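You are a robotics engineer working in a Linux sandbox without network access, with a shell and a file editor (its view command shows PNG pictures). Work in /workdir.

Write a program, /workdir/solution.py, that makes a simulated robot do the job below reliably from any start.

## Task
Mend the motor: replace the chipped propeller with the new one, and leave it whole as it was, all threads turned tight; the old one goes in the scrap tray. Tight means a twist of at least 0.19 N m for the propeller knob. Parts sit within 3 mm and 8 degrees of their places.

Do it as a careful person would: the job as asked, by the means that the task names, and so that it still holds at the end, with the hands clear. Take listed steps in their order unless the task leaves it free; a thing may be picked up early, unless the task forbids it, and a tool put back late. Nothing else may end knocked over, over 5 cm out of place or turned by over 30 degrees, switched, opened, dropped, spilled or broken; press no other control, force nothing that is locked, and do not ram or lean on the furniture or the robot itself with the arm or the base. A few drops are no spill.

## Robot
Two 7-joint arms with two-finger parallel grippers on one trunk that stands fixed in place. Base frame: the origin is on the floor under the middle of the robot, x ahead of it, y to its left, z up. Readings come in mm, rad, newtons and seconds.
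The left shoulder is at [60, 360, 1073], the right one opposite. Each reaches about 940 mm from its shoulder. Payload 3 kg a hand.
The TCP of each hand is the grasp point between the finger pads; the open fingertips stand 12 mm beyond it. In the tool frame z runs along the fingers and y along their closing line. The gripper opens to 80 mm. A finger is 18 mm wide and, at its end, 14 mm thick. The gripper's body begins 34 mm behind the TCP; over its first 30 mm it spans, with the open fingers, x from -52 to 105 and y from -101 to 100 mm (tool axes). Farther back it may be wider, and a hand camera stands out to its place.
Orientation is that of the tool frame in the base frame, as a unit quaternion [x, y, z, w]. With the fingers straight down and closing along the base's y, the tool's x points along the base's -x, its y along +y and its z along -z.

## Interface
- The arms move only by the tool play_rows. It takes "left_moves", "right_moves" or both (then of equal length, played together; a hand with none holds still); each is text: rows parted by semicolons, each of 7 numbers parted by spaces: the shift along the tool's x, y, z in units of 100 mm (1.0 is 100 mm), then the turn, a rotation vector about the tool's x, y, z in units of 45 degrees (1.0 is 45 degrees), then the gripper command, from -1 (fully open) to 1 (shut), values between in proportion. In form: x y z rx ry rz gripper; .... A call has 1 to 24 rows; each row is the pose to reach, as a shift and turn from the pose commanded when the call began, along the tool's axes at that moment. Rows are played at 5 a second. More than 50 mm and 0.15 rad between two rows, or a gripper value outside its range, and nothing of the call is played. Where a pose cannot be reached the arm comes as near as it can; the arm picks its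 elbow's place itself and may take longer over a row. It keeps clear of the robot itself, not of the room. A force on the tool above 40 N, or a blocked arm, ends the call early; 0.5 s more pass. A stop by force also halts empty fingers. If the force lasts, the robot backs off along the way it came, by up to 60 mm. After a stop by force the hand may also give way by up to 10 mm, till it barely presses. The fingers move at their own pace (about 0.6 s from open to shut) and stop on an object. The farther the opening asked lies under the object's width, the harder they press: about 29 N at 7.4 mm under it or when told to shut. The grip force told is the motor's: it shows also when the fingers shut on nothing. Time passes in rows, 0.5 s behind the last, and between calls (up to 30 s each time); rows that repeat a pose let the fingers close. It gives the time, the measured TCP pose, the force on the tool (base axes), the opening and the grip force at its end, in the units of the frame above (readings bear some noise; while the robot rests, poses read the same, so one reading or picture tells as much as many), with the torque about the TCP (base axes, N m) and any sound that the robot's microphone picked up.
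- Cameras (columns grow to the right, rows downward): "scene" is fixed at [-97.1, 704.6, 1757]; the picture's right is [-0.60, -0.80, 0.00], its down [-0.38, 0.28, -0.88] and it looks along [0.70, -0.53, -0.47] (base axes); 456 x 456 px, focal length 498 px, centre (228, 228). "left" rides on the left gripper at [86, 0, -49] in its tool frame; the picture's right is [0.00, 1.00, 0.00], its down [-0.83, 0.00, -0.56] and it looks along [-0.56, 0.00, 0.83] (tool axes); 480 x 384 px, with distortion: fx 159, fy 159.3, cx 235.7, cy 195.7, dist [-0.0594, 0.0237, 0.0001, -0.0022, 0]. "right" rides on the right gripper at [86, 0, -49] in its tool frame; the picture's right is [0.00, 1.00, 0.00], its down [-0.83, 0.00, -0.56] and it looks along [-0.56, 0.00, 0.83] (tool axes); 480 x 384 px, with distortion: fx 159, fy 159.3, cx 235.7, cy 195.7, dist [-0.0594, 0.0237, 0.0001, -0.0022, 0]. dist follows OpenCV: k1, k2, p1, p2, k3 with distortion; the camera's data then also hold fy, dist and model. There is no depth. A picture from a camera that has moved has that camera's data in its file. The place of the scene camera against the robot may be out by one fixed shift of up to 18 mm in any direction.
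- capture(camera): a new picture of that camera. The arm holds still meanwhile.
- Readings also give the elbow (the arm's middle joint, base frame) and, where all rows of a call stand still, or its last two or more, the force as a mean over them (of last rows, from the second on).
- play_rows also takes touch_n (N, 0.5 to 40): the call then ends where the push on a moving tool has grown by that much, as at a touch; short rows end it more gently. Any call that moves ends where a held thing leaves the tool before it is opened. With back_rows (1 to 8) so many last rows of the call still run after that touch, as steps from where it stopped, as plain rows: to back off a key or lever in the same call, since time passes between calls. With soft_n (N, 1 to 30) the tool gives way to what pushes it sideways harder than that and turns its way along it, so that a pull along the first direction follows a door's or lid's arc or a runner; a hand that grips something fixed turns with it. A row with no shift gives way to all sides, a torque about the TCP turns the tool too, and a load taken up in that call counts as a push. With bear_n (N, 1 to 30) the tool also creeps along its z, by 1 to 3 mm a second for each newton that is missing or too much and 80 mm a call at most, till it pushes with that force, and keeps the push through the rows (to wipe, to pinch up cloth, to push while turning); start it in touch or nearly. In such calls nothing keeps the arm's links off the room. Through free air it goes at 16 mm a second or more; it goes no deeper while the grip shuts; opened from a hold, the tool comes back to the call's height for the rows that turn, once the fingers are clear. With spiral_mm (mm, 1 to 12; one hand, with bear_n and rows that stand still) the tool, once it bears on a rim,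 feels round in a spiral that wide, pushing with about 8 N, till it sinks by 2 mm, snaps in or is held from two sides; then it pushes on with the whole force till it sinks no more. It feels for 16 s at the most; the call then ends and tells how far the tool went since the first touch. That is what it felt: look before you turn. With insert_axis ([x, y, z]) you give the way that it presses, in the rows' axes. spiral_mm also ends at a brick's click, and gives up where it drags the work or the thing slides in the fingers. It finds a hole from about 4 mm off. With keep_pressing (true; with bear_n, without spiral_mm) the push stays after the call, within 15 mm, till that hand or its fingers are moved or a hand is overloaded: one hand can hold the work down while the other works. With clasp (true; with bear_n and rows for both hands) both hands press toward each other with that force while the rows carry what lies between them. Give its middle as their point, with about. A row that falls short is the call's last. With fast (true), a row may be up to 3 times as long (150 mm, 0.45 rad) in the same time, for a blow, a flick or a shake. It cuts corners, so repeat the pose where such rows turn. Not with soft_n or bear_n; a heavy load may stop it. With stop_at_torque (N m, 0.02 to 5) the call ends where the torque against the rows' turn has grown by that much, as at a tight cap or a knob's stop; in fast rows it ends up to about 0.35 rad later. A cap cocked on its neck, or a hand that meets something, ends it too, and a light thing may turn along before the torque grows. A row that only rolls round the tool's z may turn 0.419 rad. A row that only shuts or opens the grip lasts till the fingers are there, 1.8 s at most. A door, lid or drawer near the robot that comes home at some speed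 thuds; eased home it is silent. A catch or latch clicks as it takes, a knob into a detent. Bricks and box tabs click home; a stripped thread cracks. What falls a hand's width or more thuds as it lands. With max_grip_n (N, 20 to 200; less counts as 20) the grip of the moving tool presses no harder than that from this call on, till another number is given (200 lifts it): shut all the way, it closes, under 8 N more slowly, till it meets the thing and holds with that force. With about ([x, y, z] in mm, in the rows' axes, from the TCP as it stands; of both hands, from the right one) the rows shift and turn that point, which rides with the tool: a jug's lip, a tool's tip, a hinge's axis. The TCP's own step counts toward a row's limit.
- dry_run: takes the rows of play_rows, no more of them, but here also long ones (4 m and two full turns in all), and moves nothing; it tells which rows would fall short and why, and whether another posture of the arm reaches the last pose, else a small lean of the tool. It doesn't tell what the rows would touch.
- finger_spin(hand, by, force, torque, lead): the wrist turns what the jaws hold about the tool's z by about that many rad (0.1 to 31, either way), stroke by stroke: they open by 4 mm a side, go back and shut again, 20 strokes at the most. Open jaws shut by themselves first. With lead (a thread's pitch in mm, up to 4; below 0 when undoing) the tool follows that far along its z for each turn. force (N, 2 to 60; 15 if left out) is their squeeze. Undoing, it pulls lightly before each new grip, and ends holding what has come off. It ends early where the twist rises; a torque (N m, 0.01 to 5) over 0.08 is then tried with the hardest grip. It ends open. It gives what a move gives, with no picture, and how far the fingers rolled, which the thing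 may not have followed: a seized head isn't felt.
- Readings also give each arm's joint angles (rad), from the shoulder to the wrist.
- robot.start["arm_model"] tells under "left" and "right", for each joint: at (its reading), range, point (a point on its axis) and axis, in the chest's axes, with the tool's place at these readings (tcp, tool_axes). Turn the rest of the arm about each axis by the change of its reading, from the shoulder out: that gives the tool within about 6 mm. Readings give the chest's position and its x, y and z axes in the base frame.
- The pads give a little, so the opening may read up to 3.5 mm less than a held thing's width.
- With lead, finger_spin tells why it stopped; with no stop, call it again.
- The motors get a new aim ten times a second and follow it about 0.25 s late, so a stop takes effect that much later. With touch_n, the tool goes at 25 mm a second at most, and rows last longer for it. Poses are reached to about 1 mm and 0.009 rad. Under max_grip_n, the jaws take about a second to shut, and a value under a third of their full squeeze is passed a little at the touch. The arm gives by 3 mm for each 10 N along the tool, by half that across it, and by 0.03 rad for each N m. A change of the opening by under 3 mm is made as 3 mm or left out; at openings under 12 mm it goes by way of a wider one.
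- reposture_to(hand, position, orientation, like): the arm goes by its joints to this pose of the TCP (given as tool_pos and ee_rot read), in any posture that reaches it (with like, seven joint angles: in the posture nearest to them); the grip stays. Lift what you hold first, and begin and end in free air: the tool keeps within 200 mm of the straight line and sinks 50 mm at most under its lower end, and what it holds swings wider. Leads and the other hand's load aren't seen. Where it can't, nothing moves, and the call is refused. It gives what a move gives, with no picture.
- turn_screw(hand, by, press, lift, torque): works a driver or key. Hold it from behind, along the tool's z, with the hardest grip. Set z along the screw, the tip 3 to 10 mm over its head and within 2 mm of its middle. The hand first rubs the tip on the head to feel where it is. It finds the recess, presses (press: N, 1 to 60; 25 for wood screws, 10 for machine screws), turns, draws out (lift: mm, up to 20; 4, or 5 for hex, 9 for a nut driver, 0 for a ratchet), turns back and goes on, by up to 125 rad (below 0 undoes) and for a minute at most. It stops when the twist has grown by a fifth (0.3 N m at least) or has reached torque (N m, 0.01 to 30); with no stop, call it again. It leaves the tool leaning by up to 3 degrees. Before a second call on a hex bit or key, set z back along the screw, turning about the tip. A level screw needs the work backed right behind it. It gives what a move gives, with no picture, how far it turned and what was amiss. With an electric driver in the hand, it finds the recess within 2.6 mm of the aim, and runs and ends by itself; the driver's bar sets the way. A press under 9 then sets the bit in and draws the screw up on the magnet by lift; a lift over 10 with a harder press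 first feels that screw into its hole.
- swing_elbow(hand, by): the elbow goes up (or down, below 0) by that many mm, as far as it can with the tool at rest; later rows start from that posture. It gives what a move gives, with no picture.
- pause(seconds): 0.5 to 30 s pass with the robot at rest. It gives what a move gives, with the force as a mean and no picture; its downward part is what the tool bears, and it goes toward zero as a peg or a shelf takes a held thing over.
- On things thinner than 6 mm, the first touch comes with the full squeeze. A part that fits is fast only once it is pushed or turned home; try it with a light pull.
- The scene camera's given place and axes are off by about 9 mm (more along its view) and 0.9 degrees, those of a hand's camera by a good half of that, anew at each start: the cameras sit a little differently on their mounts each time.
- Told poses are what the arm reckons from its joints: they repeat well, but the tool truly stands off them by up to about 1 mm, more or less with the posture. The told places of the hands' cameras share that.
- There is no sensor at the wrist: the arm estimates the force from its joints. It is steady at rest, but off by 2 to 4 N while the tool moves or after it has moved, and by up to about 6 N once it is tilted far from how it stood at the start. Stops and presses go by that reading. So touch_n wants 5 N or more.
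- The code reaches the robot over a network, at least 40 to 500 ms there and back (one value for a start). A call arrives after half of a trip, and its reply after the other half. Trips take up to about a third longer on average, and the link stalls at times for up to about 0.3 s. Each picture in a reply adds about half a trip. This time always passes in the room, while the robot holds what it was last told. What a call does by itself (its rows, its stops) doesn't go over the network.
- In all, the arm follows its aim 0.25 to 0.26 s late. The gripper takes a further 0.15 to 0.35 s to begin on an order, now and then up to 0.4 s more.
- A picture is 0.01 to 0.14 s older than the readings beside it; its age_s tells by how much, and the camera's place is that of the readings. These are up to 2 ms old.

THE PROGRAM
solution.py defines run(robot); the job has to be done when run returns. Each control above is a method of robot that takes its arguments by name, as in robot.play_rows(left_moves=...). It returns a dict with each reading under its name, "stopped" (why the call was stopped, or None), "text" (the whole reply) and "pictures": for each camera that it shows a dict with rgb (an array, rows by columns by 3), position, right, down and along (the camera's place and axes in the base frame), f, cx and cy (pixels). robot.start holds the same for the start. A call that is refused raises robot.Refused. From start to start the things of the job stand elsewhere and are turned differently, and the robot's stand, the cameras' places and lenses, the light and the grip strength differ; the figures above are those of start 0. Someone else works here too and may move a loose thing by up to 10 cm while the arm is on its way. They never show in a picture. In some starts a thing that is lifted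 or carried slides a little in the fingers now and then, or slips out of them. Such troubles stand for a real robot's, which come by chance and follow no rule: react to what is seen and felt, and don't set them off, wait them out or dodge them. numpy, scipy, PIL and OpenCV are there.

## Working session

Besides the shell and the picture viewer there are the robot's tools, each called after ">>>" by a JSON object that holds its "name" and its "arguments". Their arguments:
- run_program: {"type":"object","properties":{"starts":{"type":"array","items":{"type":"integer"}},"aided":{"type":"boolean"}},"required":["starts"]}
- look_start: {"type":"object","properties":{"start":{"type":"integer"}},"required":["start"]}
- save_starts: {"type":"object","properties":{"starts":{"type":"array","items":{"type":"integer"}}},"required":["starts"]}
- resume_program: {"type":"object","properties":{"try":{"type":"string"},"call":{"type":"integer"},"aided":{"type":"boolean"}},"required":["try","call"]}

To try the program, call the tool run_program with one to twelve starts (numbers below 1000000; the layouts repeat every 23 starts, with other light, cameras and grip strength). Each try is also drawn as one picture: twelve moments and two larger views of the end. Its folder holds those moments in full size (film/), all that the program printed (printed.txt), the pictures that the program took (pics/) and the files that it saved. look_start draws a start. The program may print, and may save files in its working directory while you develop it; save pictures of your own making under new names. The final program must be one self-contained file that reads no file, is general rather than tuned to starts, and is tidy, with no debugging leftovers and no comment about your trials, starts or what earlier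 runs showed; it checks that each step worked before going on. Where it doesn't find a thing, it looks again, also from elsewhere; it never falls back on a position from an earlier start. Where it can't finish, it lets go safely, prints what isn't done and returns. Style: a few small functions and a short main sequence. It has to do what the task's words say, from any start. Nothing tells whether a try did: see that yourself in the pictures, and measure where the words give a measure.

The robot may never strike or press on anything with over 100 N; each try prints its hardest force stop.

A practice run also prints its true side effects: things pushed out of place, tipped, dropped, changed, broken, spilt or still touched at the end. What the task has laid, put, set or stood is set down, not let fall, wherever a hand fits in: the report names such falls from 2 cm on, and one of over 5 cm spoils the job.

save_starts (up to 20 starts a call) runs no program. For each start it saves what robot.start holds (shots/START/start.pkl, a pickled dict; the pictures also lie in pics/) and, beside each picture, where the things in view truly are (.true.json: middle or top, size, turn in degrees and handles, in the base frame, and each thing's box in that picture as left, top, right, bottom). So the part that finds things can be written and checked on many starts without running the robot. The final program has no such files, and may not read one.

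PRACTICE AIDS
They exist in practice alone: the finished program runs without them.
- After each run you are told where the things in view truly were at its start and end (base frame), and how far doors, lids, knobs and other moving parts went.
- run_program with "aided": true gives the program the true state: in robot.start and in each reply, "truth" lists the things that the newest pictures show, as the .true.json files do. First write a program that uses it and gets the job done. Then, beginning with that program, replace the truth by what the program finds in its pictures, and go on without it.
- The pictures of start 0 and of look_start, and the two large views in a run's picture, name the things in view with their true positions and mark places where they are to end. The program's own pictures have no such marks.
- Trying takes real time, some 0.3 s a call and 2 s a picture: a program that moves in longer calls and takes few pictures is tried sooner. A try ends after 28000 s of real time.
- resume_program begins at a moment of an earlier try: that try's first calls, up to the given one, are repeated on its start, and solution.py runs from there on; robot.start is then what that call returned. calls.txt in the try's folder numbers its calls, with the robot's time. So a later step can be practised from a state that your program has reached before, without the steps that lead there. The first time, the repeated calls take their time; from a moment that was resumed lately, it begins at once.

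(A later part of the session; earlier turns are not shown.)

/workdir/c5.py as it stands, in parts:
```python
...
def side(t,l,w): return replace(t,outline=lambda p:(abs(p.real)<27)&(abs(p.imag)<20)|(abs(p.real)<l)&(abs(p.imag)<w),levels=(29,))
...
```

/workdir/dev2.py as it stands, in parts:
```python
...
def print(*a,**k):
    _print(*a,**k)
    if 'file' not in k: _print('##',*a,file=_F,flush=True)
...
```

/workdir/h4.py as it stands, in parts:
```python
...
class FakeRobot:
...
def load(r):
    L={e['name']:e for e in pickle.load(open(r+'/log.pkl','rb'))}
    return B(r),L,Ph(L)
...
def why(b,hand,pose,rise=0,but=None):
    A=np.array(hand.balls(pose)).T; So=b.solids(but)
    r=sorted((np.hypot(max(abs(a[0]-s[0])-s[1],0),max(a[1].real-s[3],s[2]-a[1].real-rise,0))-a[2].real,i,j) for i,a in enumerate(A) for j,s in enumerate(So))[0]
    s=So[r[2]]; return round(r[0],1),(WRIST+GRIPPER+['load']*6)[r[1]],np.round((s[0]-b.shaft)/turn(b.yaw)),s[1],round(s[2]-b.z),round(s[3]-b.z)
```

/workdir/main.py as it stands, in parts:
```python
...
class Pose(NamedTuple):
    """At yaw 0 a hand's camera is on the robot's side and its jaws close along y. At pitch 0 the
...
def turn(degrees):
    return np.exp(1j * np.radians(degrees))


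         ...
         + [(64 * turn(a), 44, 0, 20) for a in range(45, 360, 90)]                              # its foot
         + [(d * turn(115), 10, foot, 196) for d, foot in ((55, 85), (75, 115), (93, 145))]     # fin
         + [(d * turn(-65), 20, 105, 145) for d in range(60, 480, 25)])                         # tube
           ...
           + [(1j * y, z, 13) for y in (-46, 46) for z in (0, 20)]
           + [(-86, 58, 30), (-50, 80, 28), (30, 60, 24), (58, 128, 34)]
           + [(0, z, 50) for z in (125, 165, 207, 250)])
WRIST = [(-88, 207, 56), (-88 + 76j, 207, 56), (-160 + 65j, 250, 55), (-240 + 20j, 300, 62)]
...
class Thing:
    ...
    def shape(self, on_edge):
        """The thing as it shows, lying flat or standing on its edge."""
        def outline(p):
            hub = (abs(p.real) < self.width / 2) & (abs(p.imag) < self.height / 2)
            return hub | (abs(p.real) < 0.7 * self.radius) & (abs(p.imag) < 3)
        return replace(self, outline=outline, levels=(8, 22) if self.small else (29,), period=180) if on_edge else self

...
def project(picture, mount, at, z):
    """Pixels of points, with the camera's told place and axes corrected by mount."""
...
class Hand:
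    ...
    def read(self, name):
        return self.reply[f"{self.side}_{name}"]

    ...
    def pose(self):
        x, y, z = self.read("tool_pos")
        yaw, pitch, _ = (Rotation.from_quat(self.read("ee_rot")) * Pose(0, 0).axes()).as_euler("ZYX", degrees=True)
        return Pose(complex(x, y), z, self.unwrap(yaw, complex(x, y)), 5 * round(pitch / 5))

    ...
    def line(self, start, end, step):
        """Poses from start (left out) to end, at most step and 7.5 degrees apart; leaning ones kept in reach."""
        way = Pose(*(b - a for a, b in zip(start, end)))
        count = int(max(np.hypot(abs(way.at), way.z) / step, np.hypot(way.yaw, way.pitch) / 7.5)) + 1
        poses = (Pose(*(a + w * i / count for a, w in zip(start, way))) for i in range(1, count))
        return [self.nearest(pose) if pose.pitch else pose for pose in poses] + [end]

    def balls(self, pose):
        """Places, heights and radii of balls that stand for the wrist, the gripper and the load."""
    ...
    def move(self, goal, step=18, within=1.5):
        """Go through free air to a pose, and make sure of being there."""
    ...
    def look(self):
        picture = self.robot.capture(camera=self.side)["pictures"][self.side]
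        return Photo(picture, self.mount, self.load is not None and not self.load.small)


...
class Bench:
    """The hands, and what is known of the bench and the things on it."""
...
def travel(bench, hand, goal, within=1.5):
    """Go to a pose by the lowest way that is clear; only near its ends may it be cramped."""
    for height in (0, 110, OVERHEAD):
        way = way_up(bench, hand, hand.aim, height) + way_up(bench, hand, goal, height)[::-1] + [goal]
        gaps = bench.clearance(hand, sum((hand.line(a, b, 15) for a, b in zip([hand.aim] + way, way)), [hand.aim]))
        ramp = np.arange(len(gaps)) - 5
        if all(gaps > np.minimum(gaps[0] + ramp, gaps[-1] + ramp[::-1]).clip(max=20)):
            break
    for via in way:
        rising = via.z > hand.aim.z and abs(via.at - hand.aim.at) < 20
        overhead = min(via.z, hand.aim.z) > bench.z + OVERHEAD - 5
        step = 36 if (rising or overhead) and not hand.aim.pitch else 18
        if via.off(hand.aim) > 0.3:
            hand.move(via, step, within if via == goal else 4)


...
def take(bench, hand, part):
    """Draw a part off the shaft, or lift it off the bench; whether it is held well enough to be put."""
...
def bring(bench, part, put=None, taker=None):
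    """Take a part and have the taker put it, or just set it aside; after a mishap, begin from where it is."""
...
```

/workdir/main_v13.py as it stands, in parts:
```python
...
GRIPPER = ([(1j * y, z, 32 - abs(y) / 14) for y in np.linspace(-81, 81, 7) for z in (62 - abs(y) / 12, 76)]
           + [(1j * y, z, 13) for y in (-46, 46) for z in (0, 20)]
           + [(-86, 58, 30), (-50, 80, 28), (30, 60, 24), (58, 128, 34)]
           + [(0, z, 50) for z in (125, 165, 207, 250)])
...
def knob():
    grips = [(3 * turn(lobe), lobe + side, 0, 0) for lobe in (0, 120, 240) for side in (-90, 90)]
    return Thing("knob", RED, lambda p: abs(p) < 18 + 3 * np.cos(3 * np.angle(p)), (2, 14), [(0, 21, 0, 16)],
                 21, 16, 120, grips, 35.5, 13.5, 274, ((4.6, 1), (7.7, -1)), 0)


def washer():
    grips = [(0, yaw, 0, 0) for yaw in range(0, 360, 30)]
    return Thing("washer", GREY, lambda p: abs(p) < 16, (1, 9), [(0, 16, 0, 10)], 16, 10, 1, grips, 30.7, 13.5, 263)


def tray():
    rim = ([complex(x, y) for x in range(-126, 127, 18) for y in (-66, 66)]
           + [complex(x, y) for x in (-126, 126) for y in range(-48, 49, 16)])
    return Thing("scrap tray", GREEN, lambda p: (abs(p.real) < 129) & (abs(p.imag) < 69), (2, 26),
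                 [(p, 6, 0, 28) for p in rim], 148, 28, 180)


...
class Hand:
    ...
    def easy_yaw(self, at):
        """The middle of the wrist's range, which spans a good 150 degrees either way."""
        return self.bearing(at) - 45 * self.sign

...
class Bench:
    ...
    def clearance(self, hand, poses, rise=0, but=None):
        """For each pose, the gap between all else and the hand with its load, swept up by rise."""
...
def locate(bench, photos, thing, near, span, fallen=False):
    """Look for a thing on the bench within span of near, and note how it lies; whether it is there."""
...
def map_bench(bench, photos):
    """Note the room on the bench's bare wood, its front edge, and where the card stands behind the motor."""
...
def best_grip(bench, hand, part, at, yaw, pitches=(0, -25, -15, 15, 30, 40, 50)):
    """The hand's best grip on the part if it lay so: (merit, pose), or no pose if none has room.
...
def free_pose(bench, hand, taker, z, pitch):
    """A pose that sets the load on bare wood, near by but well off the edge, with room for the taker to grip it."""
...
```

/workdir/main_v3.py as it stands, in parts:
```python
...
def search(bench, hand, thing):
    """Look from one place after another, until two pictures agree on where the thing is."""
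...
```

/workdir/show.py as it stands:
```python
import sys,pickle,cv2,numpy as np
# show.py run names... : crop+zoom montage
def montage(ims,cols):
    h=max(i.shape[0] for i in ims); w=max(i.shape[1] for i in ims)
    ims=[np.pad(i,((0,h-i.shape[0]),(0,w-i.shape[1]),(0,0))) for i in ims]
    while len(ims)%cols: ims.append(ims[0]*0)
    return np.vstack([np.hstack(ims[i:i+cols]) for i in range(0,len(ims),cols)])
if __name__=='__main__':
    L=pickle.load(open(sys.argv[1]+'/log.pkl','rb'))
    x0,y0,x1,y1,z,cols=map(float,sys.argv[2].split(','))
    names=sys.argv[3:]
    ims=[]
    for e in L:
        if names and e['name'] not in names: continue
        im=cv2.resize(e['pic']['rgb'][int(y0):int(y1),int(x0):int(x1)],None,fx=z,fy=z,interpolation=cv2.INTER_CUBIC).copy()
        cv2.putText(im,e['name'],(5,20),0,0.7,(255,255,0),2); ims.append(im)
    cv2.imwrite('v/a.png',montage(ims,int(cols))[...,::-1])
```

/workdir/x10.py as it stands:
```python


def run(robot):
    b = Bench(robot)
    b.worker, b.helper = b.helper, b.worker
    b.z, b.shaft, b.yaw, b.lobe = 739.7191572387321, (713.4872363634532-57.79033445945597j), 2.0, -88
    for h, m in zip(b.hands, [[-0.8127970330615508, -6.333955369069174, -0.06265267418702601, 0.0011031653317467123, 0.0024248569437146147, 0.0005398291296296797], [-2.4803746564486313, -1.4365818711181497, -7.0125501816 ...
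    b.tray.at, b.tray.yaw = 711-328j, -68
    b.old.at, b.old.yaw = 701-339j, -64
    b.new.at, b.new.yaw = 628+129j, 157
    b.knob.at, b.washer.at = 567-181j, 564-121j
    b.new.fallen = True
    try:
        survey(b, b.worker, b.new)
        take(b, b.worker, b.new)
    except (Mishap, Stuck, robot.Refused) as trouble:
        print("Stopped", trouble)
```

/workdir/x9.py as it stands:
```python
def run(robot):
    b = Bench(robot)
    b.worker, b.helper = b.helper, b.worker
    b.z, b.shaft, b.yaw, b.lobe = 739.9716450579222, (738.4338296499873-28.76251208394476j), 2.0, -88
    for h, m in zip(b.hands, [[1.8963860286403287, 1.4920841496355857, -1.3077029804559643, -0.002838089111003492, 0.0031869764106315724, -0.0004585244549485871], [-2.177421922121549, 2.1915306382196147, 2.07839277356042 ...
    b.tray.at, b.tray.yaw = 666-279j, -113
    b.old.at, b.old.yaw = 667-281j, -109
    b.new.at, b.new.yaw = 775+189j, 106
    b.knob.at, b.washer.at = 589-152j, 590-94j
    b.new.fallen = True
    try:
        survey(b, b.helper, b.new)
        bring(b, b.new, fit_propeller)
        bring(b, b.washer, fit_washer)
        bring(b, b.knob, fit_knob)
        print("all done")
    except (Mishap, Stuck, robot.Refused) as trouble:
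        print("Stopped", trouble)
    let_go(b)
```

```bash
cd /workdir && cp main.py solution.py && cut -c1-260 runs/052_start163/trace.txt | grep -v locate
```

```text
1 lookouts/travel r t495 [589.9, -232.8, 1119.8] y-0.1 F [-0.8, 0.8, -0.5] Tz -0.01 T [-0.09, 0.03, -0.01] q [-0.342, -0.047, 0.569, 1.988, 0.028, 1.194, 0.218] w 80.0 0.0   
2 survey/lookouts capture right
3 lookouts/travel r t498 [577.1, 107.1, 1117.7] y-0.2 F [-1.0, -0.9, -1.4] Tz -0.1 T [0.05, -0.21, -0.1] q [0.229, 0.571, 0.723, 1.279, -0.372, 1.428, 0.927] w 80.0 0.0   
4 survey/lookouts capture right
5 look_down/travel r t508 [579.1, 201.6, 1077.5] y120.4 F [-0.4, 0.4, -0.8] Tz -0.1 T [-0.12, 0.0, -0.1] q [0.473, 0.976, 0.866, 0.757, -0.684, 1.614, -1.077] w 80.0 0.1   
6 see_landing/look_down capture right
7 hover/travel r t513 [626.9, 127.9, 810.9] y166.1 F [-0.8, -1.5, -0.9] Tz -0.05 T [0.08, -0.09, -0.05] q [0.168, 1.201, 0.878, 1.21, -0.918, 1.134, -1.808] w 80.0 0.1   
8 hover/travel r t514 [628.4, 128.4, 813.0] y166.0 F [-0.5, -1.1, -1.9] Tz -0.05 T [0.04, -0.11, -0.05] q [0.164, 1.196, 0.878, 1.218, -0.922, 1.121, -1.803] w 80.0 0.1   
  > hover new propeller (627.7,129.3) y166 p0 gap 32
9 approach/inspect capture right
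  > inspect new propeller True bore [0.63] (627.7,128.7) y162.2 UPSET T[628.0, 129.0, 760.0] y157.0 t180
10 hover/travel r t517 [627.0, 127.9, 1079.6] y165.9 F [0.3, 0.7, -1.5] Tz -0.02 T [-0.05, -0.09, -0.02] q [0.206, 0.92, 1.011, 0.977, -0.744, 1.555, -1.911] w 80.0 0.0   
11 hover/travel r t520 [626.7, 154.9, 1079.4] y71.8 p-25 F [0.3, 0.5, -0.4] Tz 0.05 T [-0.08, -0.09, 0.05] q [-0.031, 0.737, 0.993, 1.468, -0.497, 0.85, -0.297] w 80.0 0.1   
12 hover/travel r t524 [627.7, 155.7, 821.7] y72.3 p-25 F [0.8, -0.9, 0.8] Tz 0.09 T [-0.13, 0.0, 0.09] q [0.113, 1.07, 0.723, 1.511, -0.719, 0.454, -0.23] w 80.0 0.0   
13 hover/travel r t526 [625.5, 128.0, 820.0] y72.9 p-25 F [-0.7, 2.2, -1.9] Tz 0.01 T [-0.16, 0.01, 0.01] q [0.052, 1.031, 0.73, 1.597, -0.721, 0.436, -0.255] w 80.0 0.1   
14 hover/travel r t526 [625.6, 127.5, 820.7] y72.8 p-24 F [0.7, 9.6, -5.1] Tz 0.53 T [-0.57, 0.23, 0.53] q [0.051, 1.03, 0.731, 1.597, -0.716, 0.447, -0.257] w 80.0 0.1   
15 hover/travel r t528 [625.6, 127.9, 821.1] y73.0 p-25 F [0.6, 14.0, -5.0] Tz 0.77 T [-0.99, 0.34, 0.77] q [0.049, 1.03, 0.733, 1.599, -0.716, 0.442, -0.26] w 80.0 0.0   
16 hover/travel r t529 [626.3, 127.8, 821.0] y72.6 p-25 F [1.3, 19.2, -5.3] Tz 1.2 T [-1.54, 0.31, 1.2] q [0.051, 1.028, 0.73, 1.597, -0.716, 0.44, -0.255] w 80.0 0.0   
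  > hover new propeller (626.8,126.0) y72 p-25 gap 14
17 take/grip_part r t530 [626.3, 127.8, 821.0] y72.6 p-25 F [1.2, 18.9, -5.6] Tz 1.16 T [-1.46, 0.37, 1.16] q [0.051, 1.028, 0.73, 1.597, -0.716, 0.44, -0.255] w 71.2 0.0   
18 take/grip_part r t532 [627.3, 127.5, 820.2] y73.1 p-24 F [0.7, -0.2, -0.9] Tz 0.03 T [0.06, 0.02, 0.03] q [0.061, 1.025, 0.717, 1.595, -0.723, 0.436, -0.251] w 71.2 0.1 touch_n=7 ['touch'] 
19 take/grip_part r t533 [627.4, 127.4, 820.2] y73.0 p-24 F [0.5, -0.7, -1.0] Tz 0.05 T [0.09, 0.01, 0.05] q [0.061, 1.025, 0.717, 1.595, -0.723, 0.433, -0.25] w 46.0 0.0   
## Stopped the fingers missed the new propeller
cpu 6.386877862
```

```bash
cd /workdir && cat > sM.py <<'E'
import re,glob,numpy as np,pickle
for f in sorted(glob.glob('runs/0*/trace.txt')):
    L=open(f).read().split('\n')
    try: d=pickle.load(open(f.replace('trace.txt','bench.pkl'),'rb'))
    except Exception: continue
    for i,l in enumerate(L):
        m=re.search(r'## .*the (.*) slipped out',l)
        if not m: continue
        ps=[re.search(r'^\d+ (\S+) [lr] t\d+ \[([^\]]*)\]',x) for x in L[max(0,i-8):i]]; ps=[p for p in ps if p]
        if len(ps)<2: continue
        a,b=[np.array(eval(p[2])) for p in ps[-2:]]
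        t=None
        for x in L[i+1:i+60]:
            k=re.search(r'> locate '+m[1]+r'.* T\[([^\]]*)\] y\S+ t(\S+)',x)
            if k: t=np.array(eval(k[1])); break
        if t is None: continue
        loc=lambda p:(complex(*p[:2])-d['shaft'])/np.exp(1j*np.radians(d['yaw']))
        print(f[5:-10].replace('_start','/'),m[1][:6],'from',np.round(loc(a)),round(a[2]),'at',np.round(loc(b)),round(b[2]),'->',np.round(loc(t)-loc(b)),round(t[2]),k[2].replace('None',''),'d',round(abs(loc(t)-loc(b))))
E
python sM.py | awk '{print $NF, $0}' | sort -n | cut -d' ' -f2- | sed 's/[()]//g'
```

```text
021/41 washer from -167+91j 754 at -167+91j 795 -> -0+0j 745 0 d 0
045/147 new pr from -91+201j 772 at -92+201j 810 -> -0-0j 760 0 d 0
014/7 knob from -121+271j 1080 at -121+271j 886 -> -1+1j 748 0 d 1
022/56 washer from -166-75j 753 at -166-75j 792 -> -1+0j 745 0 d 1
034/84 knob from -135+150j 755 at -135+150j 796 -> 1-1j 748 0 d 1
014/1 washer from -137+90j 794 at -156+113j 795 -> -1-1j 745 0 d 2
015/14 knob from -183-136j 758 at -183-137j 792 -> 1-2j 748 180 d 2
032/66 washer from -179-270j 1078 at -180-268j 841 -> -2j 1070 0 d 2
043/135 washer from -178-270j 752 at -178-271j 791 -> 2+0j 745 0 d 2
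017/39 new pr from 4+129j 779 at 4+129j 817 -> -3-1j 760 0 d 3
048/148 washer from -151-59j 754 at -152-59j 794 -> 2-2j 745 0 d 3
016/18 new pr from -80+187j 815 at -81+187j 935 -> 3+2j 760 0 d 4
021/39 new pr from -39+237j 815 at -43+233j 967 -> -2-3j 760 0 d 4
022/60 knob from -149-76j 753 at -150-76j 792 -> 3-3j 748 0 d 4
034/84 knob from -134+148j 795 at -134+148j 905 -> 3-5j 748 0 d 5
045/147 new pr from -7+264j 772 at -7+264j 812 -> 3+3j 760 0 d 5
016/16 knob from 1-2j 1055 at 2-3j 1081 -> -2-5j 1038 17 d 6
016/13 knob from -91+179j 793 at -90+180j 1080 -> -7-4j 748 0 d 8
034/86 knob from -77+123j 798 at -98+146j 799 -> 8+4j 748 0 d 9
014/14 knob from -148-478j 753 at -149-477j 793 -> 8+5j 754 90 d 10
014/19 new pr from -150+135j 814 at -151+135j 904 -> -10+3j 760 0 d 10
014/6 knob from 2-2j 1080 at -113-32j 1080 -> -2+10j 756 138 d 10
038/59 knob from -38+319j 754 at -39+319j 793 -> -9-1j 748 0 d 10
040/59 new pr from -84+279j 822 at -51+297j 817 -> -11+0j 760 180 d 11
016/16 washer from -151-46j 1081 at -151-46j 1039 -> 10+7j 745 0 d 12
015/14 knob from 25-495j 757 at 26-494j 798 -> 2+12j 754 90 d 13
014/9 knob from -60+290j 754 at -60+290j 794 -> 13+4j 748 0 d 14
034/90 washer from 14-420j 1080 at 15-421j 1007 -> 1-15j 745 0 d 16
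014/1 new pr from -36+327j 775 at -36+327j 815 -> -18+8j 760 0 d 20
027/59 new pr from -151+67j 776 at -151+68j 816 -> 20+6j 769 88 d 21
033/76 washer from -16+314j 790 at -15+315j 1078 -> 19+11j 745 0 d 22
045/147 new pr from -93+222j 813 at -93+222j 1080 -> 1-23j 760 0 d 23
016/16 new pr from -38+236j 775 at -38+236j 816 -> -3-25j 760 0 d 25
021/48 washer from -180-180j 1080 at -101-101j 1079 -> -3+25j 745 180 d 25
034/86 knob from -93+275j 1080 at -45+134j 1079 -> -24-8j 748 0 d 25
021/41 knob from -106+287j 796 at -105+287j 933 -> -26-0j 748 180 d 26
017/39 new pr from -47+229j 1079 at -10+155j 1080 -> 10-29j 760 0 d 30
021/48 washer from -165-270j 1080 at -164-270j 823 -> 32-2j 745 180 d 32
033/82 new pr from 25+326j 813 at 26+326j 1080 -> 21+24j 760 0 d 32
016/21 new pr from 189j 1080 at -104+183j 1080 -> -28-18j 760 0 d 33
022/55 chippe from -19-240j 1081 at -19-239j 951 -> -32+3j 765 1 d 33
016/0 new pr from -180-0j 816 at -179+0j 926 -> -40-2j 760 0 d 41
014/7 chippe from -50-312j 839 at -128-176j 1110 -> 10+48j 764 8 d 49
022/59 new pr from 29+326j 816 at 28+327j 1080 -> -38-35j 769 88 d 52
038/59 washer from -10+333j 794 at -3+308j 800 -> -6+53j 745 180 d 53
033/80 knob from 152+334j 757 at 152+335j 798 -> -29+49j 748 180 d 57
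045/147 knob from -75+211j 1080 at -43+117j 1080 -> 59+3j 755 165 d 59
021/42 new pr from 5+204j 813 at -6+208j 974 -> -4-60j 761 2 d 60
015/14 knob from 21-489j 850 at -48-365j 851 -> -72+9j 752 180 d 72
038/59 new pr from -133+317j 790 at -90+281j 830 -> -1+72j 760 0 d 72
033/82 knob from -92+208j 1080 at -58+131j 1080 -> -53+66j 748 0 d 84
021/39 knob from -154-147j 792 at -154-148j 911 -> 75+57j 757 144 d 94
033/74 new pr from 44+201j 813 at 44+201j 1080 -> 84-46j 760 0 d 96
034/82 knob from -104+166j 1080 at -61+99j 1079 -> 71+70j 748 180 d 100
033/80 knob from -131+183j 792 at -131+183j 849 -> 60-89j 758 90 d 107
034/67 washer from -0+0j 1080 at 25-322j 1079 -> 48+106j 745 0 d 116
033/82 knob from -21+400j 793 at -21+400j 1079 -> 68+97j 758 90 d 118
021/46 knob from -104+212j 794 at -104+211j 1081 -> -73-112j 748 180 d 134
021/32 chippe from 0j 998 at -11-4j 1063 -> -169+4j 760 0 d 169
033/82 knob from -120+256j 1079 at -119+255j 818 -> 101+150j 748 0 d 181
039/59 knob from -137+105j 794 at -139+106j 967 -> -164-164j 8 0 d 232
034/85 chippe from -1j 996 at -0+0j 1027 -> -18-244j 764 0 d 245
045/147 new pr from -3+268j 1079 at 31+135j 1080 -> -71+235j 760 180 d 245
014/10 chippe from -0-0j 998 at -0-0j 1028 -> -78-248j 764 0 d 260
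034/80 knob from 3+1j 1079 at -69+137j 1080 -> -152+240j 769 104 d 284
033/80 knob from 3+0j 1080 at -84+168j 1080 -> 238+171j 754 90 d 293
034/90 new pr from -165+150j 811 at -165+151j 990 -> -316-29j 52 36 d 317
017/32 washer from -0+0j 1016 at -0+0j 1036 -> -270+210j 5 0 d 342
032/67 knob from -165-31j 1080 at -165-31j 933 -> -85+333j 8 180 d 344
034/90 washer from 0j 1017 at 0j 1052 -> 15-436j 745 0 d 437
015/6 knob from 2-3j 1080 at -88-82j 1080 -> 185+1264j 8 180 d 1278
```

```bash
cd /workdir && cat > sN.py <<'E'
from h4 import *
from show import montage
b,L,P=load('runs/052_start163')
ims=[]
for k in ('2','4'):
    e=L[k]; Z=6
    c=project(e['pic'],e['mount'],b.shaft+70*turn(b.yaw+115),900)
    x0,y0=int(c[0])-60,int(c[1])-60
    im=cv2.resize(e['pic']['rgb'][y0:y0+120,x0:x0+120],None,fx=Z,fy=Z,interpolation=cv2.INTER_CUBIC)
    im=np.uint8(255*(im/255.)**0.6)
    for r,z in ((103,936),(103,885),(85,855),(65,825),(45,936),(0,1027),(0,962)):
        u=(project(e['pic'],e['mount'],b.shaft+r*turn(b.yaw+115),z)-[x0,y0]+.5)*Z
        cv2.circle(im,tuple(map(int,u)),3,(255,0,0),-1)
    ims.append(im)
cv2.imwrite('v/a.png',montage(ims,2)[...,::-1])
im=cv2.imread('runs/051_start163/pics/162_left.png')[140:290,0:150]
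im2=cv2.imread('runs/051_start163/pics/161_scene.png')[160:310,140:290]
cv2.imwrite('v/b.png',montage([cv2.resize(i,None,fx=5,fy=5,interpolation=cv2.INTER_CUBIC) for i in (im,im2)],2))
E
python sN.py
```

```text
(no output)
```

View /workdir/v/a.png

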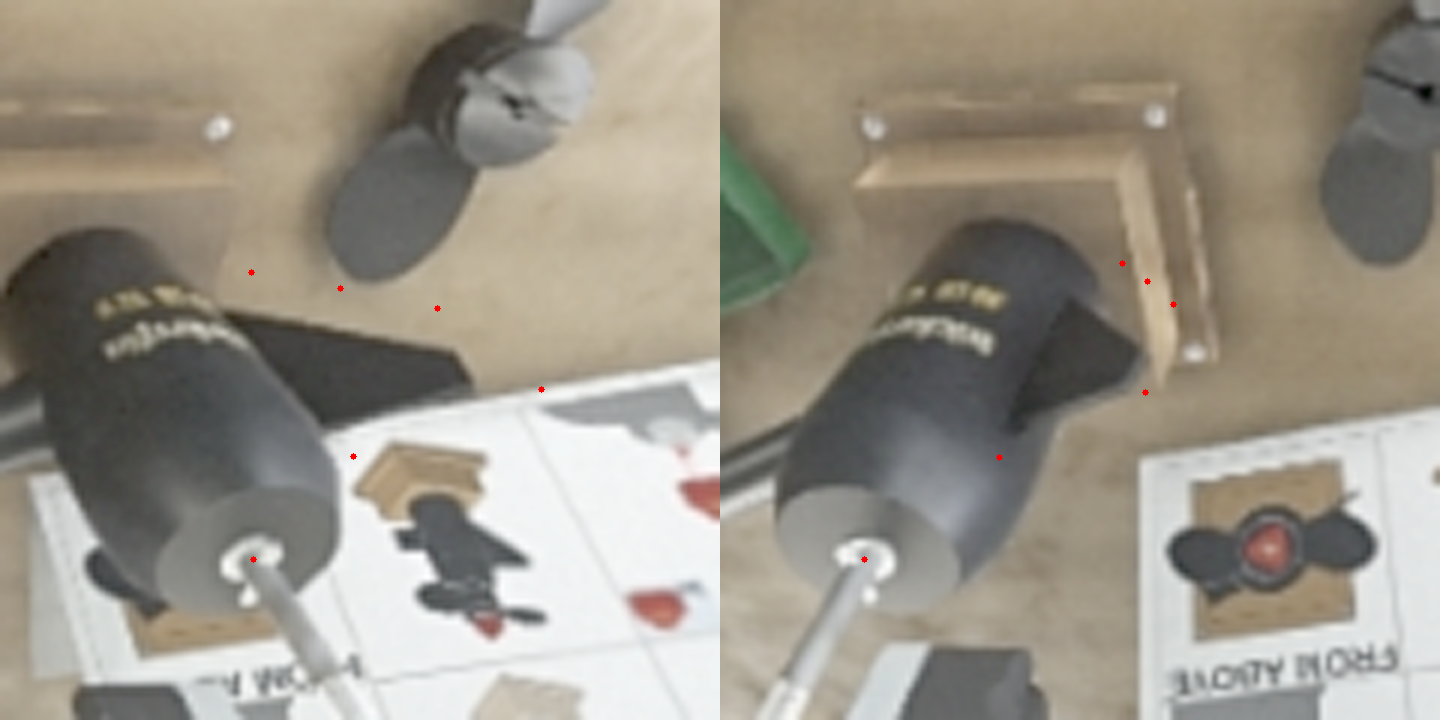

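```bash
cd /workdir && cat > x11.py <<'E'


def run(robot):
    b = Bench(robot)
    L, R = b.hands
    for seer, seen in ((L, R), (R, L)):
        s = seer.sign
        seer.move(Pose(480 + 400j * s, 1300, 0), 36, within=4)
        seen.move(Pose(480 - 400j * s, 1300, 0), 36, within=4)
        seer.move(Pose(480 + 130j * s, 1330, -90 * s, -35), 30, within=4)
        for yaw in (0, 90, -90, -180 * seen.sign):
            seen.move(Pose(480 - 130j * s, 1130, yaw), 36, within=4)
            seer.look()
        seer.move(Pose(480 + 400j * s, 1300, 0), 30, within=4)
        seer.move(Pose(480 + 230j * s, 1270, 90 * s, 50), 30, within=4)
        for yaw in (-180 * seen.sign, 90, 0, -90):
            seen.move(Pose(480 - 130j * s, 1130, yaw), 36, within=4)
            seer.look()
        break
E
cat main.py x11.py dev.py > solution.py
```

```text
(no output)
```

>>> {"name": "resume_program", "arguments": {"try": "049_start163", "call": 2, "aided": true}}

```text
start 163: the program ran to its end; ended at 55 s after 23 calls; force stops 0; side effects: none; picture: runs/053_start163/film.png
truly, at the start (base frame, mm): new propeller middle [621.0, 119.0, 760.0], turned 169.0 degrees; anode washer middle [714.0, -58.0, 1008.0], turned -88.0 degrees; propeller knob middle [714.0, -61.0, 1022.0], turned -88.0 degrees; chipped propeller middle [714.0, -58.0, 983.0], turned -88.0 degrees; scrap tray top [711.0, -328.0, 744.0], turned -68.0 degrees
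truly, at the end (base frame, mm): new propeller middle [621.0, 119.0, 760.0], turned 169.0 degrees; anode washer middle [714.0, -58.0, 1008.0], turned -88.0 degrees; propeller knob middle [714.0, -61.0, 1022.0], turned -88.0 degrees; chipped propeller middle [714.0, -58.0, 983.0], turned -88.0 degrees; scrap tray top [711.0, -328.0, 744.0], turned -68.0 degrees
```

```bash
cd /workdir && cp main.py solution.py && cat > sO.py <<'E'
from h4 import *
from show import montage
L=pickle.load(open('runs/053_start163/log.pkl','rb'))
b=Bench(FakeRobot(163)); h=b.hands[1]
ims=[]
for e in L:
    h.reply=e['rep']; p=e['pic']; Z=2.2
    c=project(p,np.zeros(6),h.pose.at,h.pose.z+110)
    x0,y0=int(c[0])-85,int(c[1])-100
    rgb=np.pad(p['rgb'],((200,200),(200,200),(0,0)))
    im=cv2.resize(rgb[y0+200:y0+400,x0+200:x0+370],None,fx=Z,fy=Z,interpolation=cv2.INTER_CUBIC)
    m=np.zeros(im.shape[:2],np.uint8)
    d=Rotation.random(200,random_state=0).apply([1,0,0])
    for a,z,r in list(zip(*h.balls(h.pose)))[4:]:
        u=(project(p,np.zeros(6),a+r.real*(d[:,0]+1j*d[:,1]),z.real+r.real*d[:,2])-[x0,y0]+.5)*Z
        cv2.fillConvexPoly(m,cv2.convexHull(np.int32(u)),1)
    cv2.drawContours(im,cv2.findContours(m,cv2.RETR_LIST,cv2.CHAIN_APPROX_NONE)[0],-1,(255,0,0),1)
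    cv2.putText(im,f'{h.pose.yaw:.0f}',(5,20),0,.7,(255,255,0),2)
    ims.append(im)
cv2.imwrite('v/a.png',montage(ims,4)[...,::-1])
E
python sO.py
```

```text
(no output)
```

View /workdir/v/a.png

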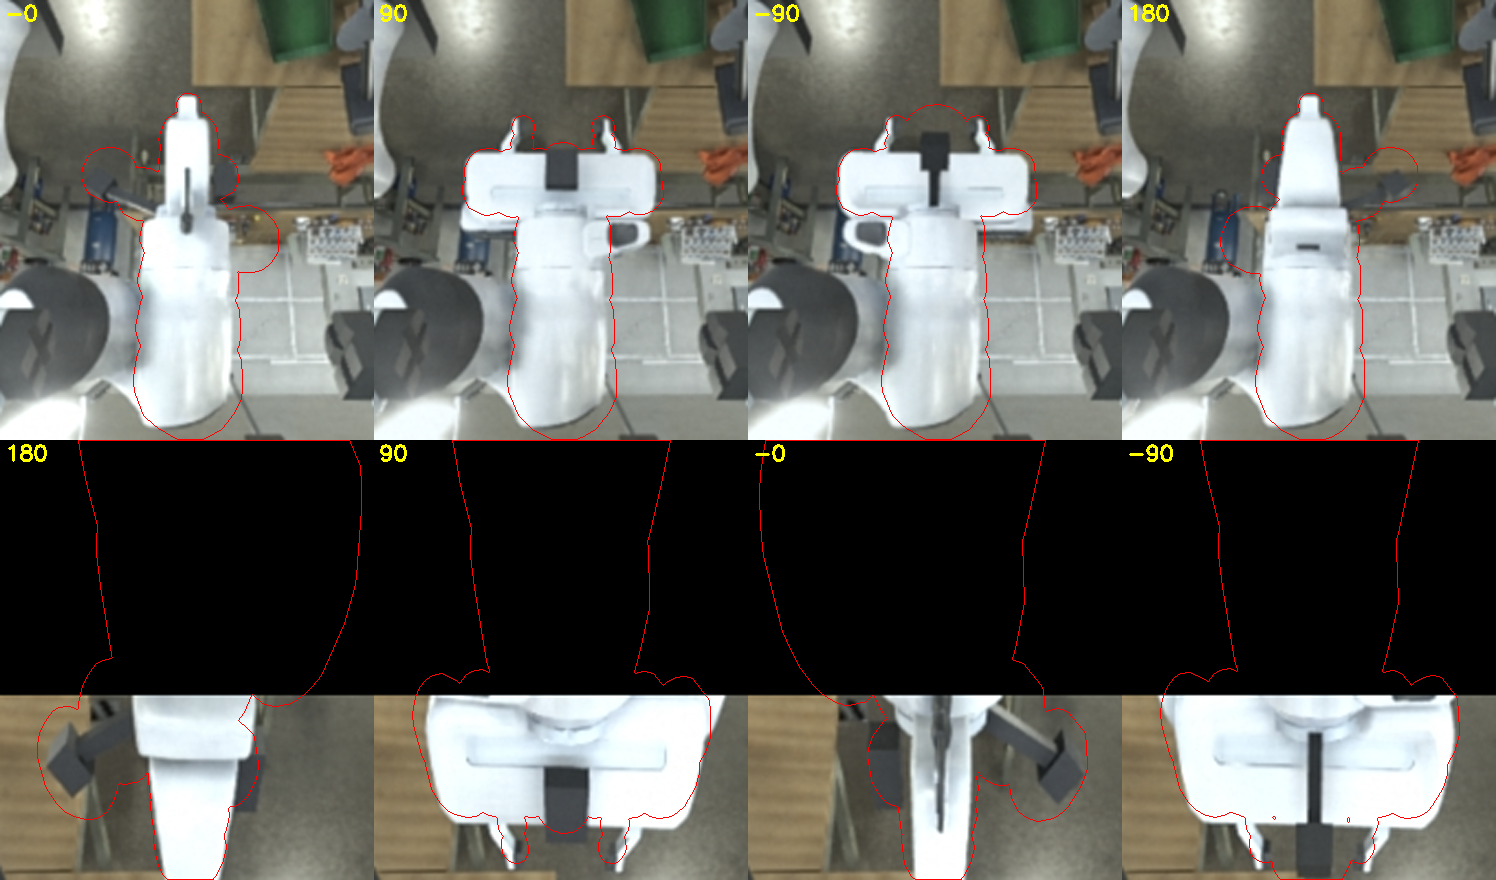

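```bash
cd /workdir && python - <<'E'
s=open('main.py').read()
old="""           + [(-86, 58, 30), (-50, 80, 28), (30, 60, 24), (58, 128, 34)]
"""
new="""           + [(-86, 58, 30), (-50, 80, 28), (30, 60, 24)]                       # camera and its mount
           + [(-18 - 66j, 128, 27), (18 - 66j, 128, 27), (85j, 106, 19)]        # handle and plug
"""
assert old in s
open('main.py','w').write(s.replace(old,new))
E
python sO.py; cat s2.py; ls s*.py
```

```text
from h4 import *
from multiprocessing import Pool
def one(r):
    b,L,P=load(r); ks=[k for k,e in L.items() if 'lookouts' in e['who']][:2]; ph=[P[k] for k in ks]
    b.tray.at=b.new.at=None
    map_bench(b,ph)
    for t in (b.tray,b.new): locate(b,ph,t,b.shaft,600)
    h=b.worker; o=f'{int(r.split("start")[1])%23:2d} {h.side[0]}'
    for p in (b.knob,b.washer):
        h.aim=Pose(b.shaft,1080,h.easy_yaw(b.shaft)); h.load=p; h.offset=0; h.twist=0; p.on_shaft=False
        t=time.process_time(); q=free_pose(b,h,h,b.z+p.hold,0); h.load=None; p.at=q.at; p.yaw=q.yaw
        l=(q.at-b.shaft)/turn(b.yaw)
        o+=f' ({l.real:.0f},{l.imag:.0f}) g{best_grip(b,h,p,p.at,p.yaw)[0]:.0f}'
    return o
if __name__=='__main__':
    R={int(r.split('start')[1])%23:r for r in sorted(glob.glob('runs/022_*')+glob.glob('runs/032_*'))}
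    with Pool(4) as p: print(' | '.join(p.map(one,[R[k] for k in sorted(R)])))
s1.py
s10.py
s2.py
s3.py
s4.py
s5.py
s6.py
s7.py
s8.py
s9.py
sA.py
sB.py
sC.py
sD.py
sE.py
sF.py
sG.py
sH.py
sI.py
sJ.py
sK.py
sL.py
sM.py
sN.py
sO.py
sh2.py
show.py
sl.py
solution.py
summ.py
```

View /workdir/v/a.png

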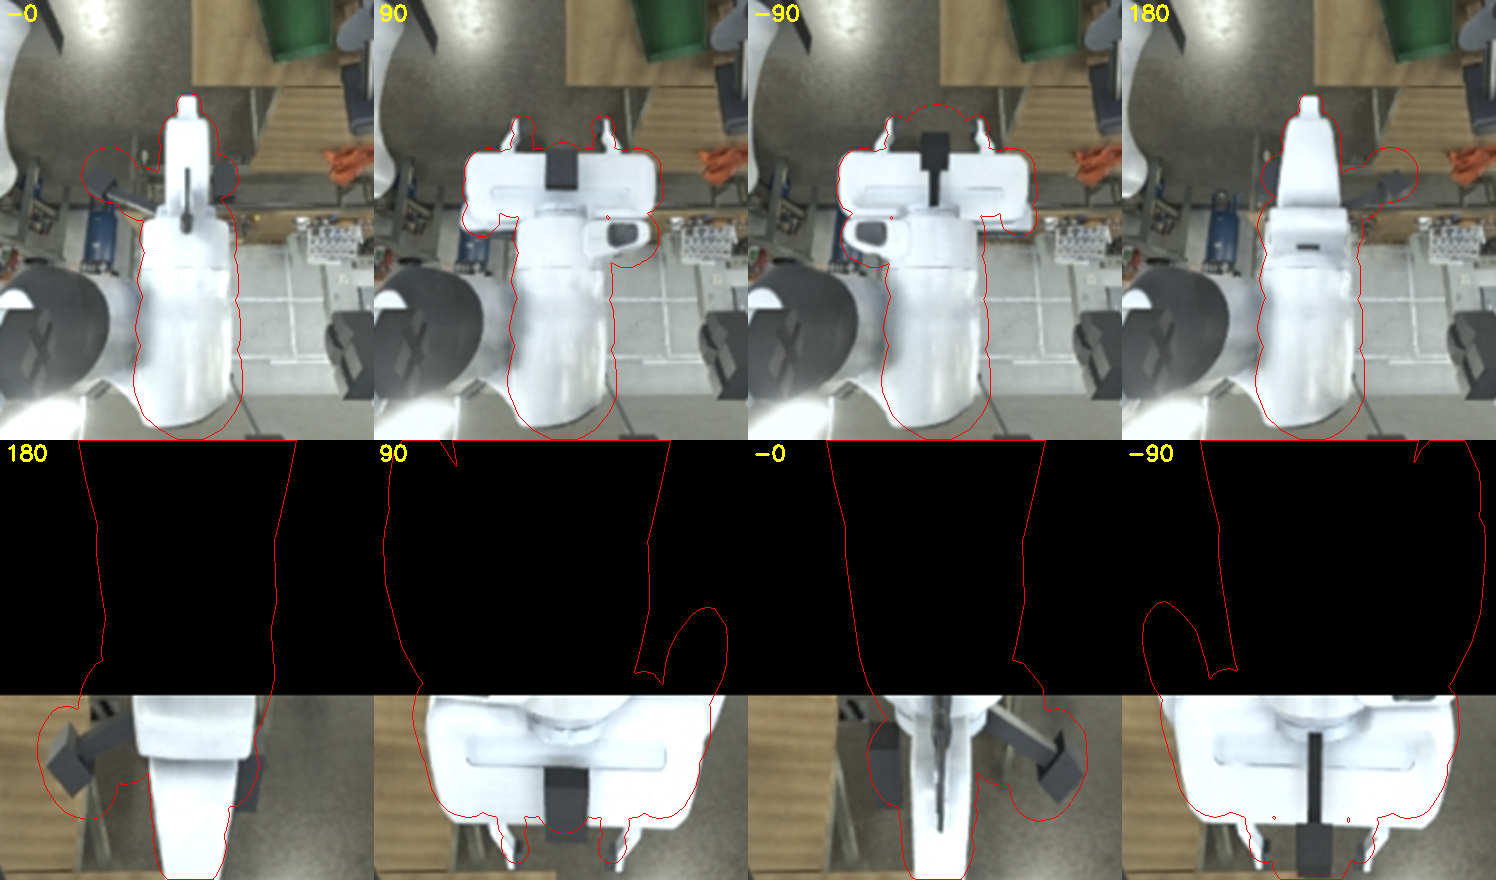

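```bash
cd /workdir && cat > sP.py <<'E'
from h4 import *
import main_v13
from multiprocessing import Pool
NEW,OLD=list(main.GRIPPER),list(main_v13.GRIPPER)
def one(r):
    out=[]
    for G in (OLD,NEW):
        main.GRIPPER[:]=G
        b,L,P=load(r); ks=[k for k,e in L.items() if 'lookouts' in e['who']][:2]; ph=[P[k] for k in ks]
        b.tray.at=b.new.at=None
        map_bench(b,ph)
        for t in (b.tray,b.new): locate(b,ph,t,b.shaft,600)
        h=b.worker; o=''
        for p in (b.knob,b.washer):
            h.aim=Pose(b.shaft,1080,h.easy_yaw(b.shaft)); h.load=p; h.offset=0; h.twist=0; p.on_shaft=False
            q=free_pose(b,h,h,b.z+p.hold,0); h.load=None; p.at=q.at; p.yaw=q.yaw
            l=(q.at-b.shaft)/turn(b.yaw)
            o+=f' ({l.real:.0f},{l.imag:.0f})'
        b.old.on_shaft=False; b.old.at,b.old.yaw=b.tray.at,b.tray.yaw
        if b.new.at is not None:
          for h in b.hands:
            m,g=best_grip(b,h,b.new,b.new.at,b.new.yaw)
            if g:
                main.GRIPPER[:]=NEW
                o+=f' {h.side[0]}:m{m:.0f} y{g.yaw:.0f} p{g.pitch} g{b.clearance(h,[g],40,but=b.new)[0]:.0f}'
                main.GRIPPER[:]=G
        out.append(o)
    return f'{int(r.split("start")[1])%23:2d} {b.worker.side[0]}'+(out[0] if out[0]==out[1] else out[0]+'\n  => '+out[1])
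if __name__=='__main__':
    b,L,P=load('runs/052_start163'); b.old.at=b.knob.at=b.washer.at=None
    print('contact',why(b,b.hands[1],Pose(626.3+127.8j,821,72.6,-25)))
    R={int(r.split('start')[1])%23:r for r in sorted(glob.glob('runs/022_*')+glob.glob('runs/032_*'))}
    with Pool(4) as p: print('\n'.join(p.map(one,[R[k] for k in sorted(R)])))
E
python sP.py
```

```text
contact (np.float64(-20.9), ((-18-66j), 128, 27), np.complex128(-39+84j), 10, 145, 196)
 0 l (-120,180) (-90,240) l:m9 y-142 p-15 g23
  =>  (-120,165) (-90,225) l:m9 y-142 p-15 g23
 1 l (-120,150) (-120,210) l:m19 y-100 p0 g56
  =>  (-105,135) (-120,195) l:m19 y-100 p0 g56
 2 r (-135,-90) (-165,-255) l:m20 y-12 p0 g22 r:m19 y-12 p0 g22
 3 r (-135,-135) (-135,-75) l:m19 y-70 p0 g105 r:m19 y110 p0 g44
  =>  (-135,-135) (-135,-195) l:m19 y-70 p0 g105 r:m19 y110 p0 g44
 4 l (-150,135) (-120,285) l:m19 y-156 p0 g37
 5 r (-120,-150) (-120,-90) l:m19 y57 p0 g21 r:m-14 y207 p30 g8
  =>  (-120,-150) (-150,-75) l:m19 y57 p0 g21 r:m-14 y207 p30 g8
 6 r (-150,-60) (-180,-150) l:m16 y-6 p0 g-2 r:m15 y-6 p0 g-2
  =>  (-150,-60) (-180,-150) l:m13 y-36 p0 g27 r:m15 y174 p0 g16
 7 l (-90,270) (-165,75) l:m13 y-19 p0 g7 r:m0 y191 p40 g19
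  =>  (-90,270) (-165,75) l:m12 y-199 p0 g25 r:m0 y191 p40 g19
 8 l (-135,150) (-135,90) l:m20 y-49 p0 g97 r:m-24 y221 p40 g64
  =>  (-120,120) (-15,180) l:m20 y-49 p0 g120 r:m-24 y221 p40 g64
 9 l (-165,135) (-135,90) l:m13 y-36 p0 g9 r:m-1 y174 p50 g29
  =>  (-165,135) (-135,90) l:m4 y-36 p-15 g44 r:m-1 y174 p50 g29
10 r (-150,-60) (-180,-150) l:m19 y-74 p0 g24
11 l (-135,135) (-105,180) l:m19 y8 p0 g68
  =>  (-105,135) (-150,165) l:m19 y8 p0 g74
12 l (-135,150) (-75,195) l:m19 y-125 p0 g48
  =>  (-90,150) (-135,195) l:m19 y-125 p0 g48
13 l (-105,165) (-105,225) l:m19 y-28 p0 g82
  =>  (-90,150) (-90,210) l:m19 y-28 p0 g78
14 r (-135,-75) (-180,-150) l:m9 y-64 p0 g17 r:m8 y-64 p0 g17
  =>  (-150,-75) (-180,-165) l:m9 y-64 p0 g17 r:m8 y-64 p0 g17
15 l (-135,165) (-135,105) l:m19 y-106 p0 g61
  =>  (-120,105) (-135,165) l:m19 y-106 p0 g61
16 r (-135,-120) (-135,-180) l:m20 y8 p0 g36 r:m19 y8 p0 g36
17 l (-135,240) (-30,255) l:m-7 y-147 p0 g1 r:m-6 y33 p0 g1
  =>  (-135,240) (-30,255) l:m-5 y-57 p0 g24 r:m-5 y3 p0 g23
18 l (-105,255) (0,270) l:m4 y-26 p0 g-8 r:m-11 y184 p30 g6
  =>  (-105,255) (0,270) l:m4 y-26 p-15 g27 r:m-11 y184 p30 g6
19 r (-120,-120) (-135,-180) l:m19 y-67 p0 g43 r:m-0 y-37 p-25 g41
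20 r (-150,-30) (-180,-90) l:m18 y-129 p0 g24 r:m-13 y201 p40 g-2
  =>  (-150,-30) (-180,-90) l:m18 y-129 p0 g24 r:m-26 y201 p40 g-2
21 r (-150,-15) (-165,60) l:m20 y23 p0 g25 r:m4 y23 p-15 g-5
  =>  (-150,-15) (15,-240) l:m20 y23 p0 g25 r:m3 y203 p15 g15
22 l (-150,150) (-120,105) l:m15 y5 p0 g16
  =>  (-135,90) (-150,150) l:m15 y5 p0 g16
```

```bash
cd /workdir && cat > sQ.py <<'E'
from h4 import *
b,L,P=load('runs/052_start163')
pts={'upper tip':((472,385),(415,363)),'lower tip':((457,352),(422,345)),'root bottom':((225,312),(352,295)),'root top':((325,428),(292,432))}
for n,uv in pts.items():
    def f(x):
        o=[]
        for k,u in zip('24',uv):
            e=L[k]; c=project(e['pic'],e['mount'],b.shaft+70*turn(b.yaw+115),900); x0,y0=int(c[0])-60,int(c[1])-60
            o+=list((project(e['pic'],e['mount'],b.shaft+x[0]*turn(b.yaw+x[1]),b.z+x[2])-[x0,y0]+.5)*6-u)
        return o
    r=least_squares(f,[90,115,180]); print(n,r.x.round(),r.fun.round())
E
python sQ.py
```

```text
upper tip [ 93. 114. 178.] [ -0. -11.   0.  11.]
lower tip [ 95. 115. 168.] [-0. -3.  0.  3.]
root bottom [ 46. 117. 102.] [-0. -4.  0.  4.]
root top [ 44. 114. 181.] [ 0.  3. -0. -3.]
```

```bash
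cd /workdir && python - <<'E'
s=open('main.py').read()
def rep(a,b):
    global s
    assert s.count(a)==1,a
    s=s.replace(a,b)
rep("10, foot, 196) for d, foot in ((55, 85), (75, 115), (93, 145))]","10, foot, 190) for d, foot in ((55, 85), (72, 115), (89, 145))]")
rep("(-18 - 66j, 128, 27), (18 - 66j, 128, 27)","(-14 - 64j, 128, 27), (14 - 64j, 128, 27)")
rep("""        step = 36 if (rising or overhead) and not hand.aim.pitch else 18
""","""        cramped = not overhead and bench.clearance(hand, hand.line(hand.aim, via, 15)).min() < 15
        step = 9 if cramped else 36 if (rising or overhead) and not hand.aim.pitch else 18
""")
rep('''"""Go to a pose by the lowest way that is clear; only near its ends may it be cramped."""''','''"""Go to a pose by the lowest way that is clear; only near its ends may it be cramped, and then it is slow."""''')
open('main.py','w').write(s)
E
python sP.py | grep -A1 -E '^(contact| 0| 6| 7| 9|14|17|18|21)' | grep -v '^--'
python - <<'E'
s=open('/workdir/x10.py').read()
s=s.replace("        take(b, b.worker, b.new)\n","        bring(b, b.new, fit_propeller)\n        print('fitted')\n")
open('/workdir/x10.py','w').write(s)
E
cat main.py x10.py dev.py > solution.py
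```

```text
contact (np.float64(-12.8), ((-14-64j), 128, 27), np.complex128(-38+81j), 10, 145, 190)
 0 l (-120,165) (-90,225) l:m9 y-142 p-15 g23
 1 l (-120,150) (-150,75) l:m19 y-100 p0 g56
 6 r (-150,-60) (-180,-150) l:m17 y-6 p0 g4 r:m16 y-6 p0 g4
  =>  (-150,-60) (-180,-150) l:m14 y-186 p0 g17 r:m16 y174 p0 g17
 7 l (-90,270) (-165,75) l:m13 y-19 p0 g15 r:m2 y11 p-25 g15
  =>  (-90,270) (-165,75) l:m12 y-199 p0 g28 r:m2 y11 p-25 g15
 9 l (-150,75) (-165,135) l:m13 y-36 p0 g18 r:m-1 y174 p50 g29
  =>  (-150,75) (-165,135) l:m11 y-36 p0 g18 r:m-1 y174 p50 g29
14 r (-135,-75) (-180,-150) l:m13 y-64 p0 g20 r:m12 y-64 p0 g20
15 l (-135,165) (-135,105) l:m19 y-106 p0 g61
17 l (-135,240) (-30,255) l:m-4 y-87 p-15 g12 r:m-6 y33 p0 g1
  =>  (-135,240) (-30,255) l:m-4 y-87 p-15 g12 r:m-5 y3 p0 g26
18 l (-105,255) (0,270) l:m7 y-26 p0 g-1 r:m-11 y184 p30 g6
  =>  (-105,255) (0,270) l:m4 y-26 p-15 g30 r:m-11 y184 p30 g6
21 r (-150,-15) (-165,60) l:m20 y23 p0 g25 r:m8 y23 p-15 g1
  =>  (-150,-15) (15,-240) l:m20 y23 p0 g25 r:m7 y203 p15 g19
```

>>> {"name": "resume_program", "arguments": {"try": "049_start163", "call": 141, "aided": true}}

```text
start 163: the program ran to its end; ended at 751 s after 109 calls; force stops 0; side effects: none; picture: runs/054_start163/film.png
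truly, at the start (base frame, mm): new propeller middle [621.0, 119.0, 760.0], turned 169.0 degrees; anode washer middle [714.0, -58.0, 1008.0], turned -88.0 degrees; propeller knob middle [714.0, -61.0, 1022.0], turned -88.0 degrees; chipped propeller middle [714.0, -58.0, 983.0], turned -88.0 degrees; scrap tray top [711.0, -328.0, 744.0], turned -68.0 degrees
truly, at the end (base frame, mm): new propeller middle [713.0, -57.0, 983.0], turned -88.0 degrees; anode washer middle [564.0, -121.0, 745.0], turned -147.0 degrees; propeller knob middle [567.0, -181.0, 748.0], turned -101.0 degrees; chipped propeller middle [701.0, -339.0, 764.0], turned -64.0 degrees; scrap tray top [711.0, -328.0, 744.0], turned -68.0 degrees; propeller leaflet middle [917.0, 192.0, 873.0], turned -78.0 degrees; scrap tray middle [711.0, -328.0, 754.0], turned -68.0 degrees
Trying again: the new propeller slipped out of the fingers.
fitted
```

```bash
cd /workdir && cp main.py solution.py && cp main.py main_v14.py && awk 'length>120' solution.py; python -m pyflakes solution.py 2>&1 | head; diff main_v13.py solution.py
```

```text
python3.13: No module named pyflakes
78c78
<          + [(d * turn(115), 10, foot, 196) for d, foot in ((55, 85), (75, 115), (93, 145))]     # fin
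---
>          + [(d * turn(115), 10, foot, 190) for d, foot in ((55, 85), (72, 115), (89, 145))]     # fin
84c84,85
<            + [(-86, 58, 30), (-50, 80, 28), (30, 60, 24), (58, 128, 34)]
---
>            + [(-86, 58, 30), (-50, 80, 28), (30, 60, 24)]                       # camera and its mount
>            + [(-14 - 64j, 128, 27), (14 - 64j, 128, 27), (85j, 106, 19)]        # handle and plug
544c545
<     """Go to a pose by the lowest way that is clear; only near its ends may it be cramped."""
---
>     """Go to a pose by the lowest way that is clear; only near its ends may it be cramped, and then it is slow."""
554c555,556
<         step = 36 if (rising or overhead) and not hand.aim.pitch else 18
---
>         cramped = not overhead and bench.clearance(hand, hand.line(hand.aim, via, 15)).min() < 15
>         step = 9 if cramped else 36 if (rising or overhead) and not hand.aim.pitch else 18
```

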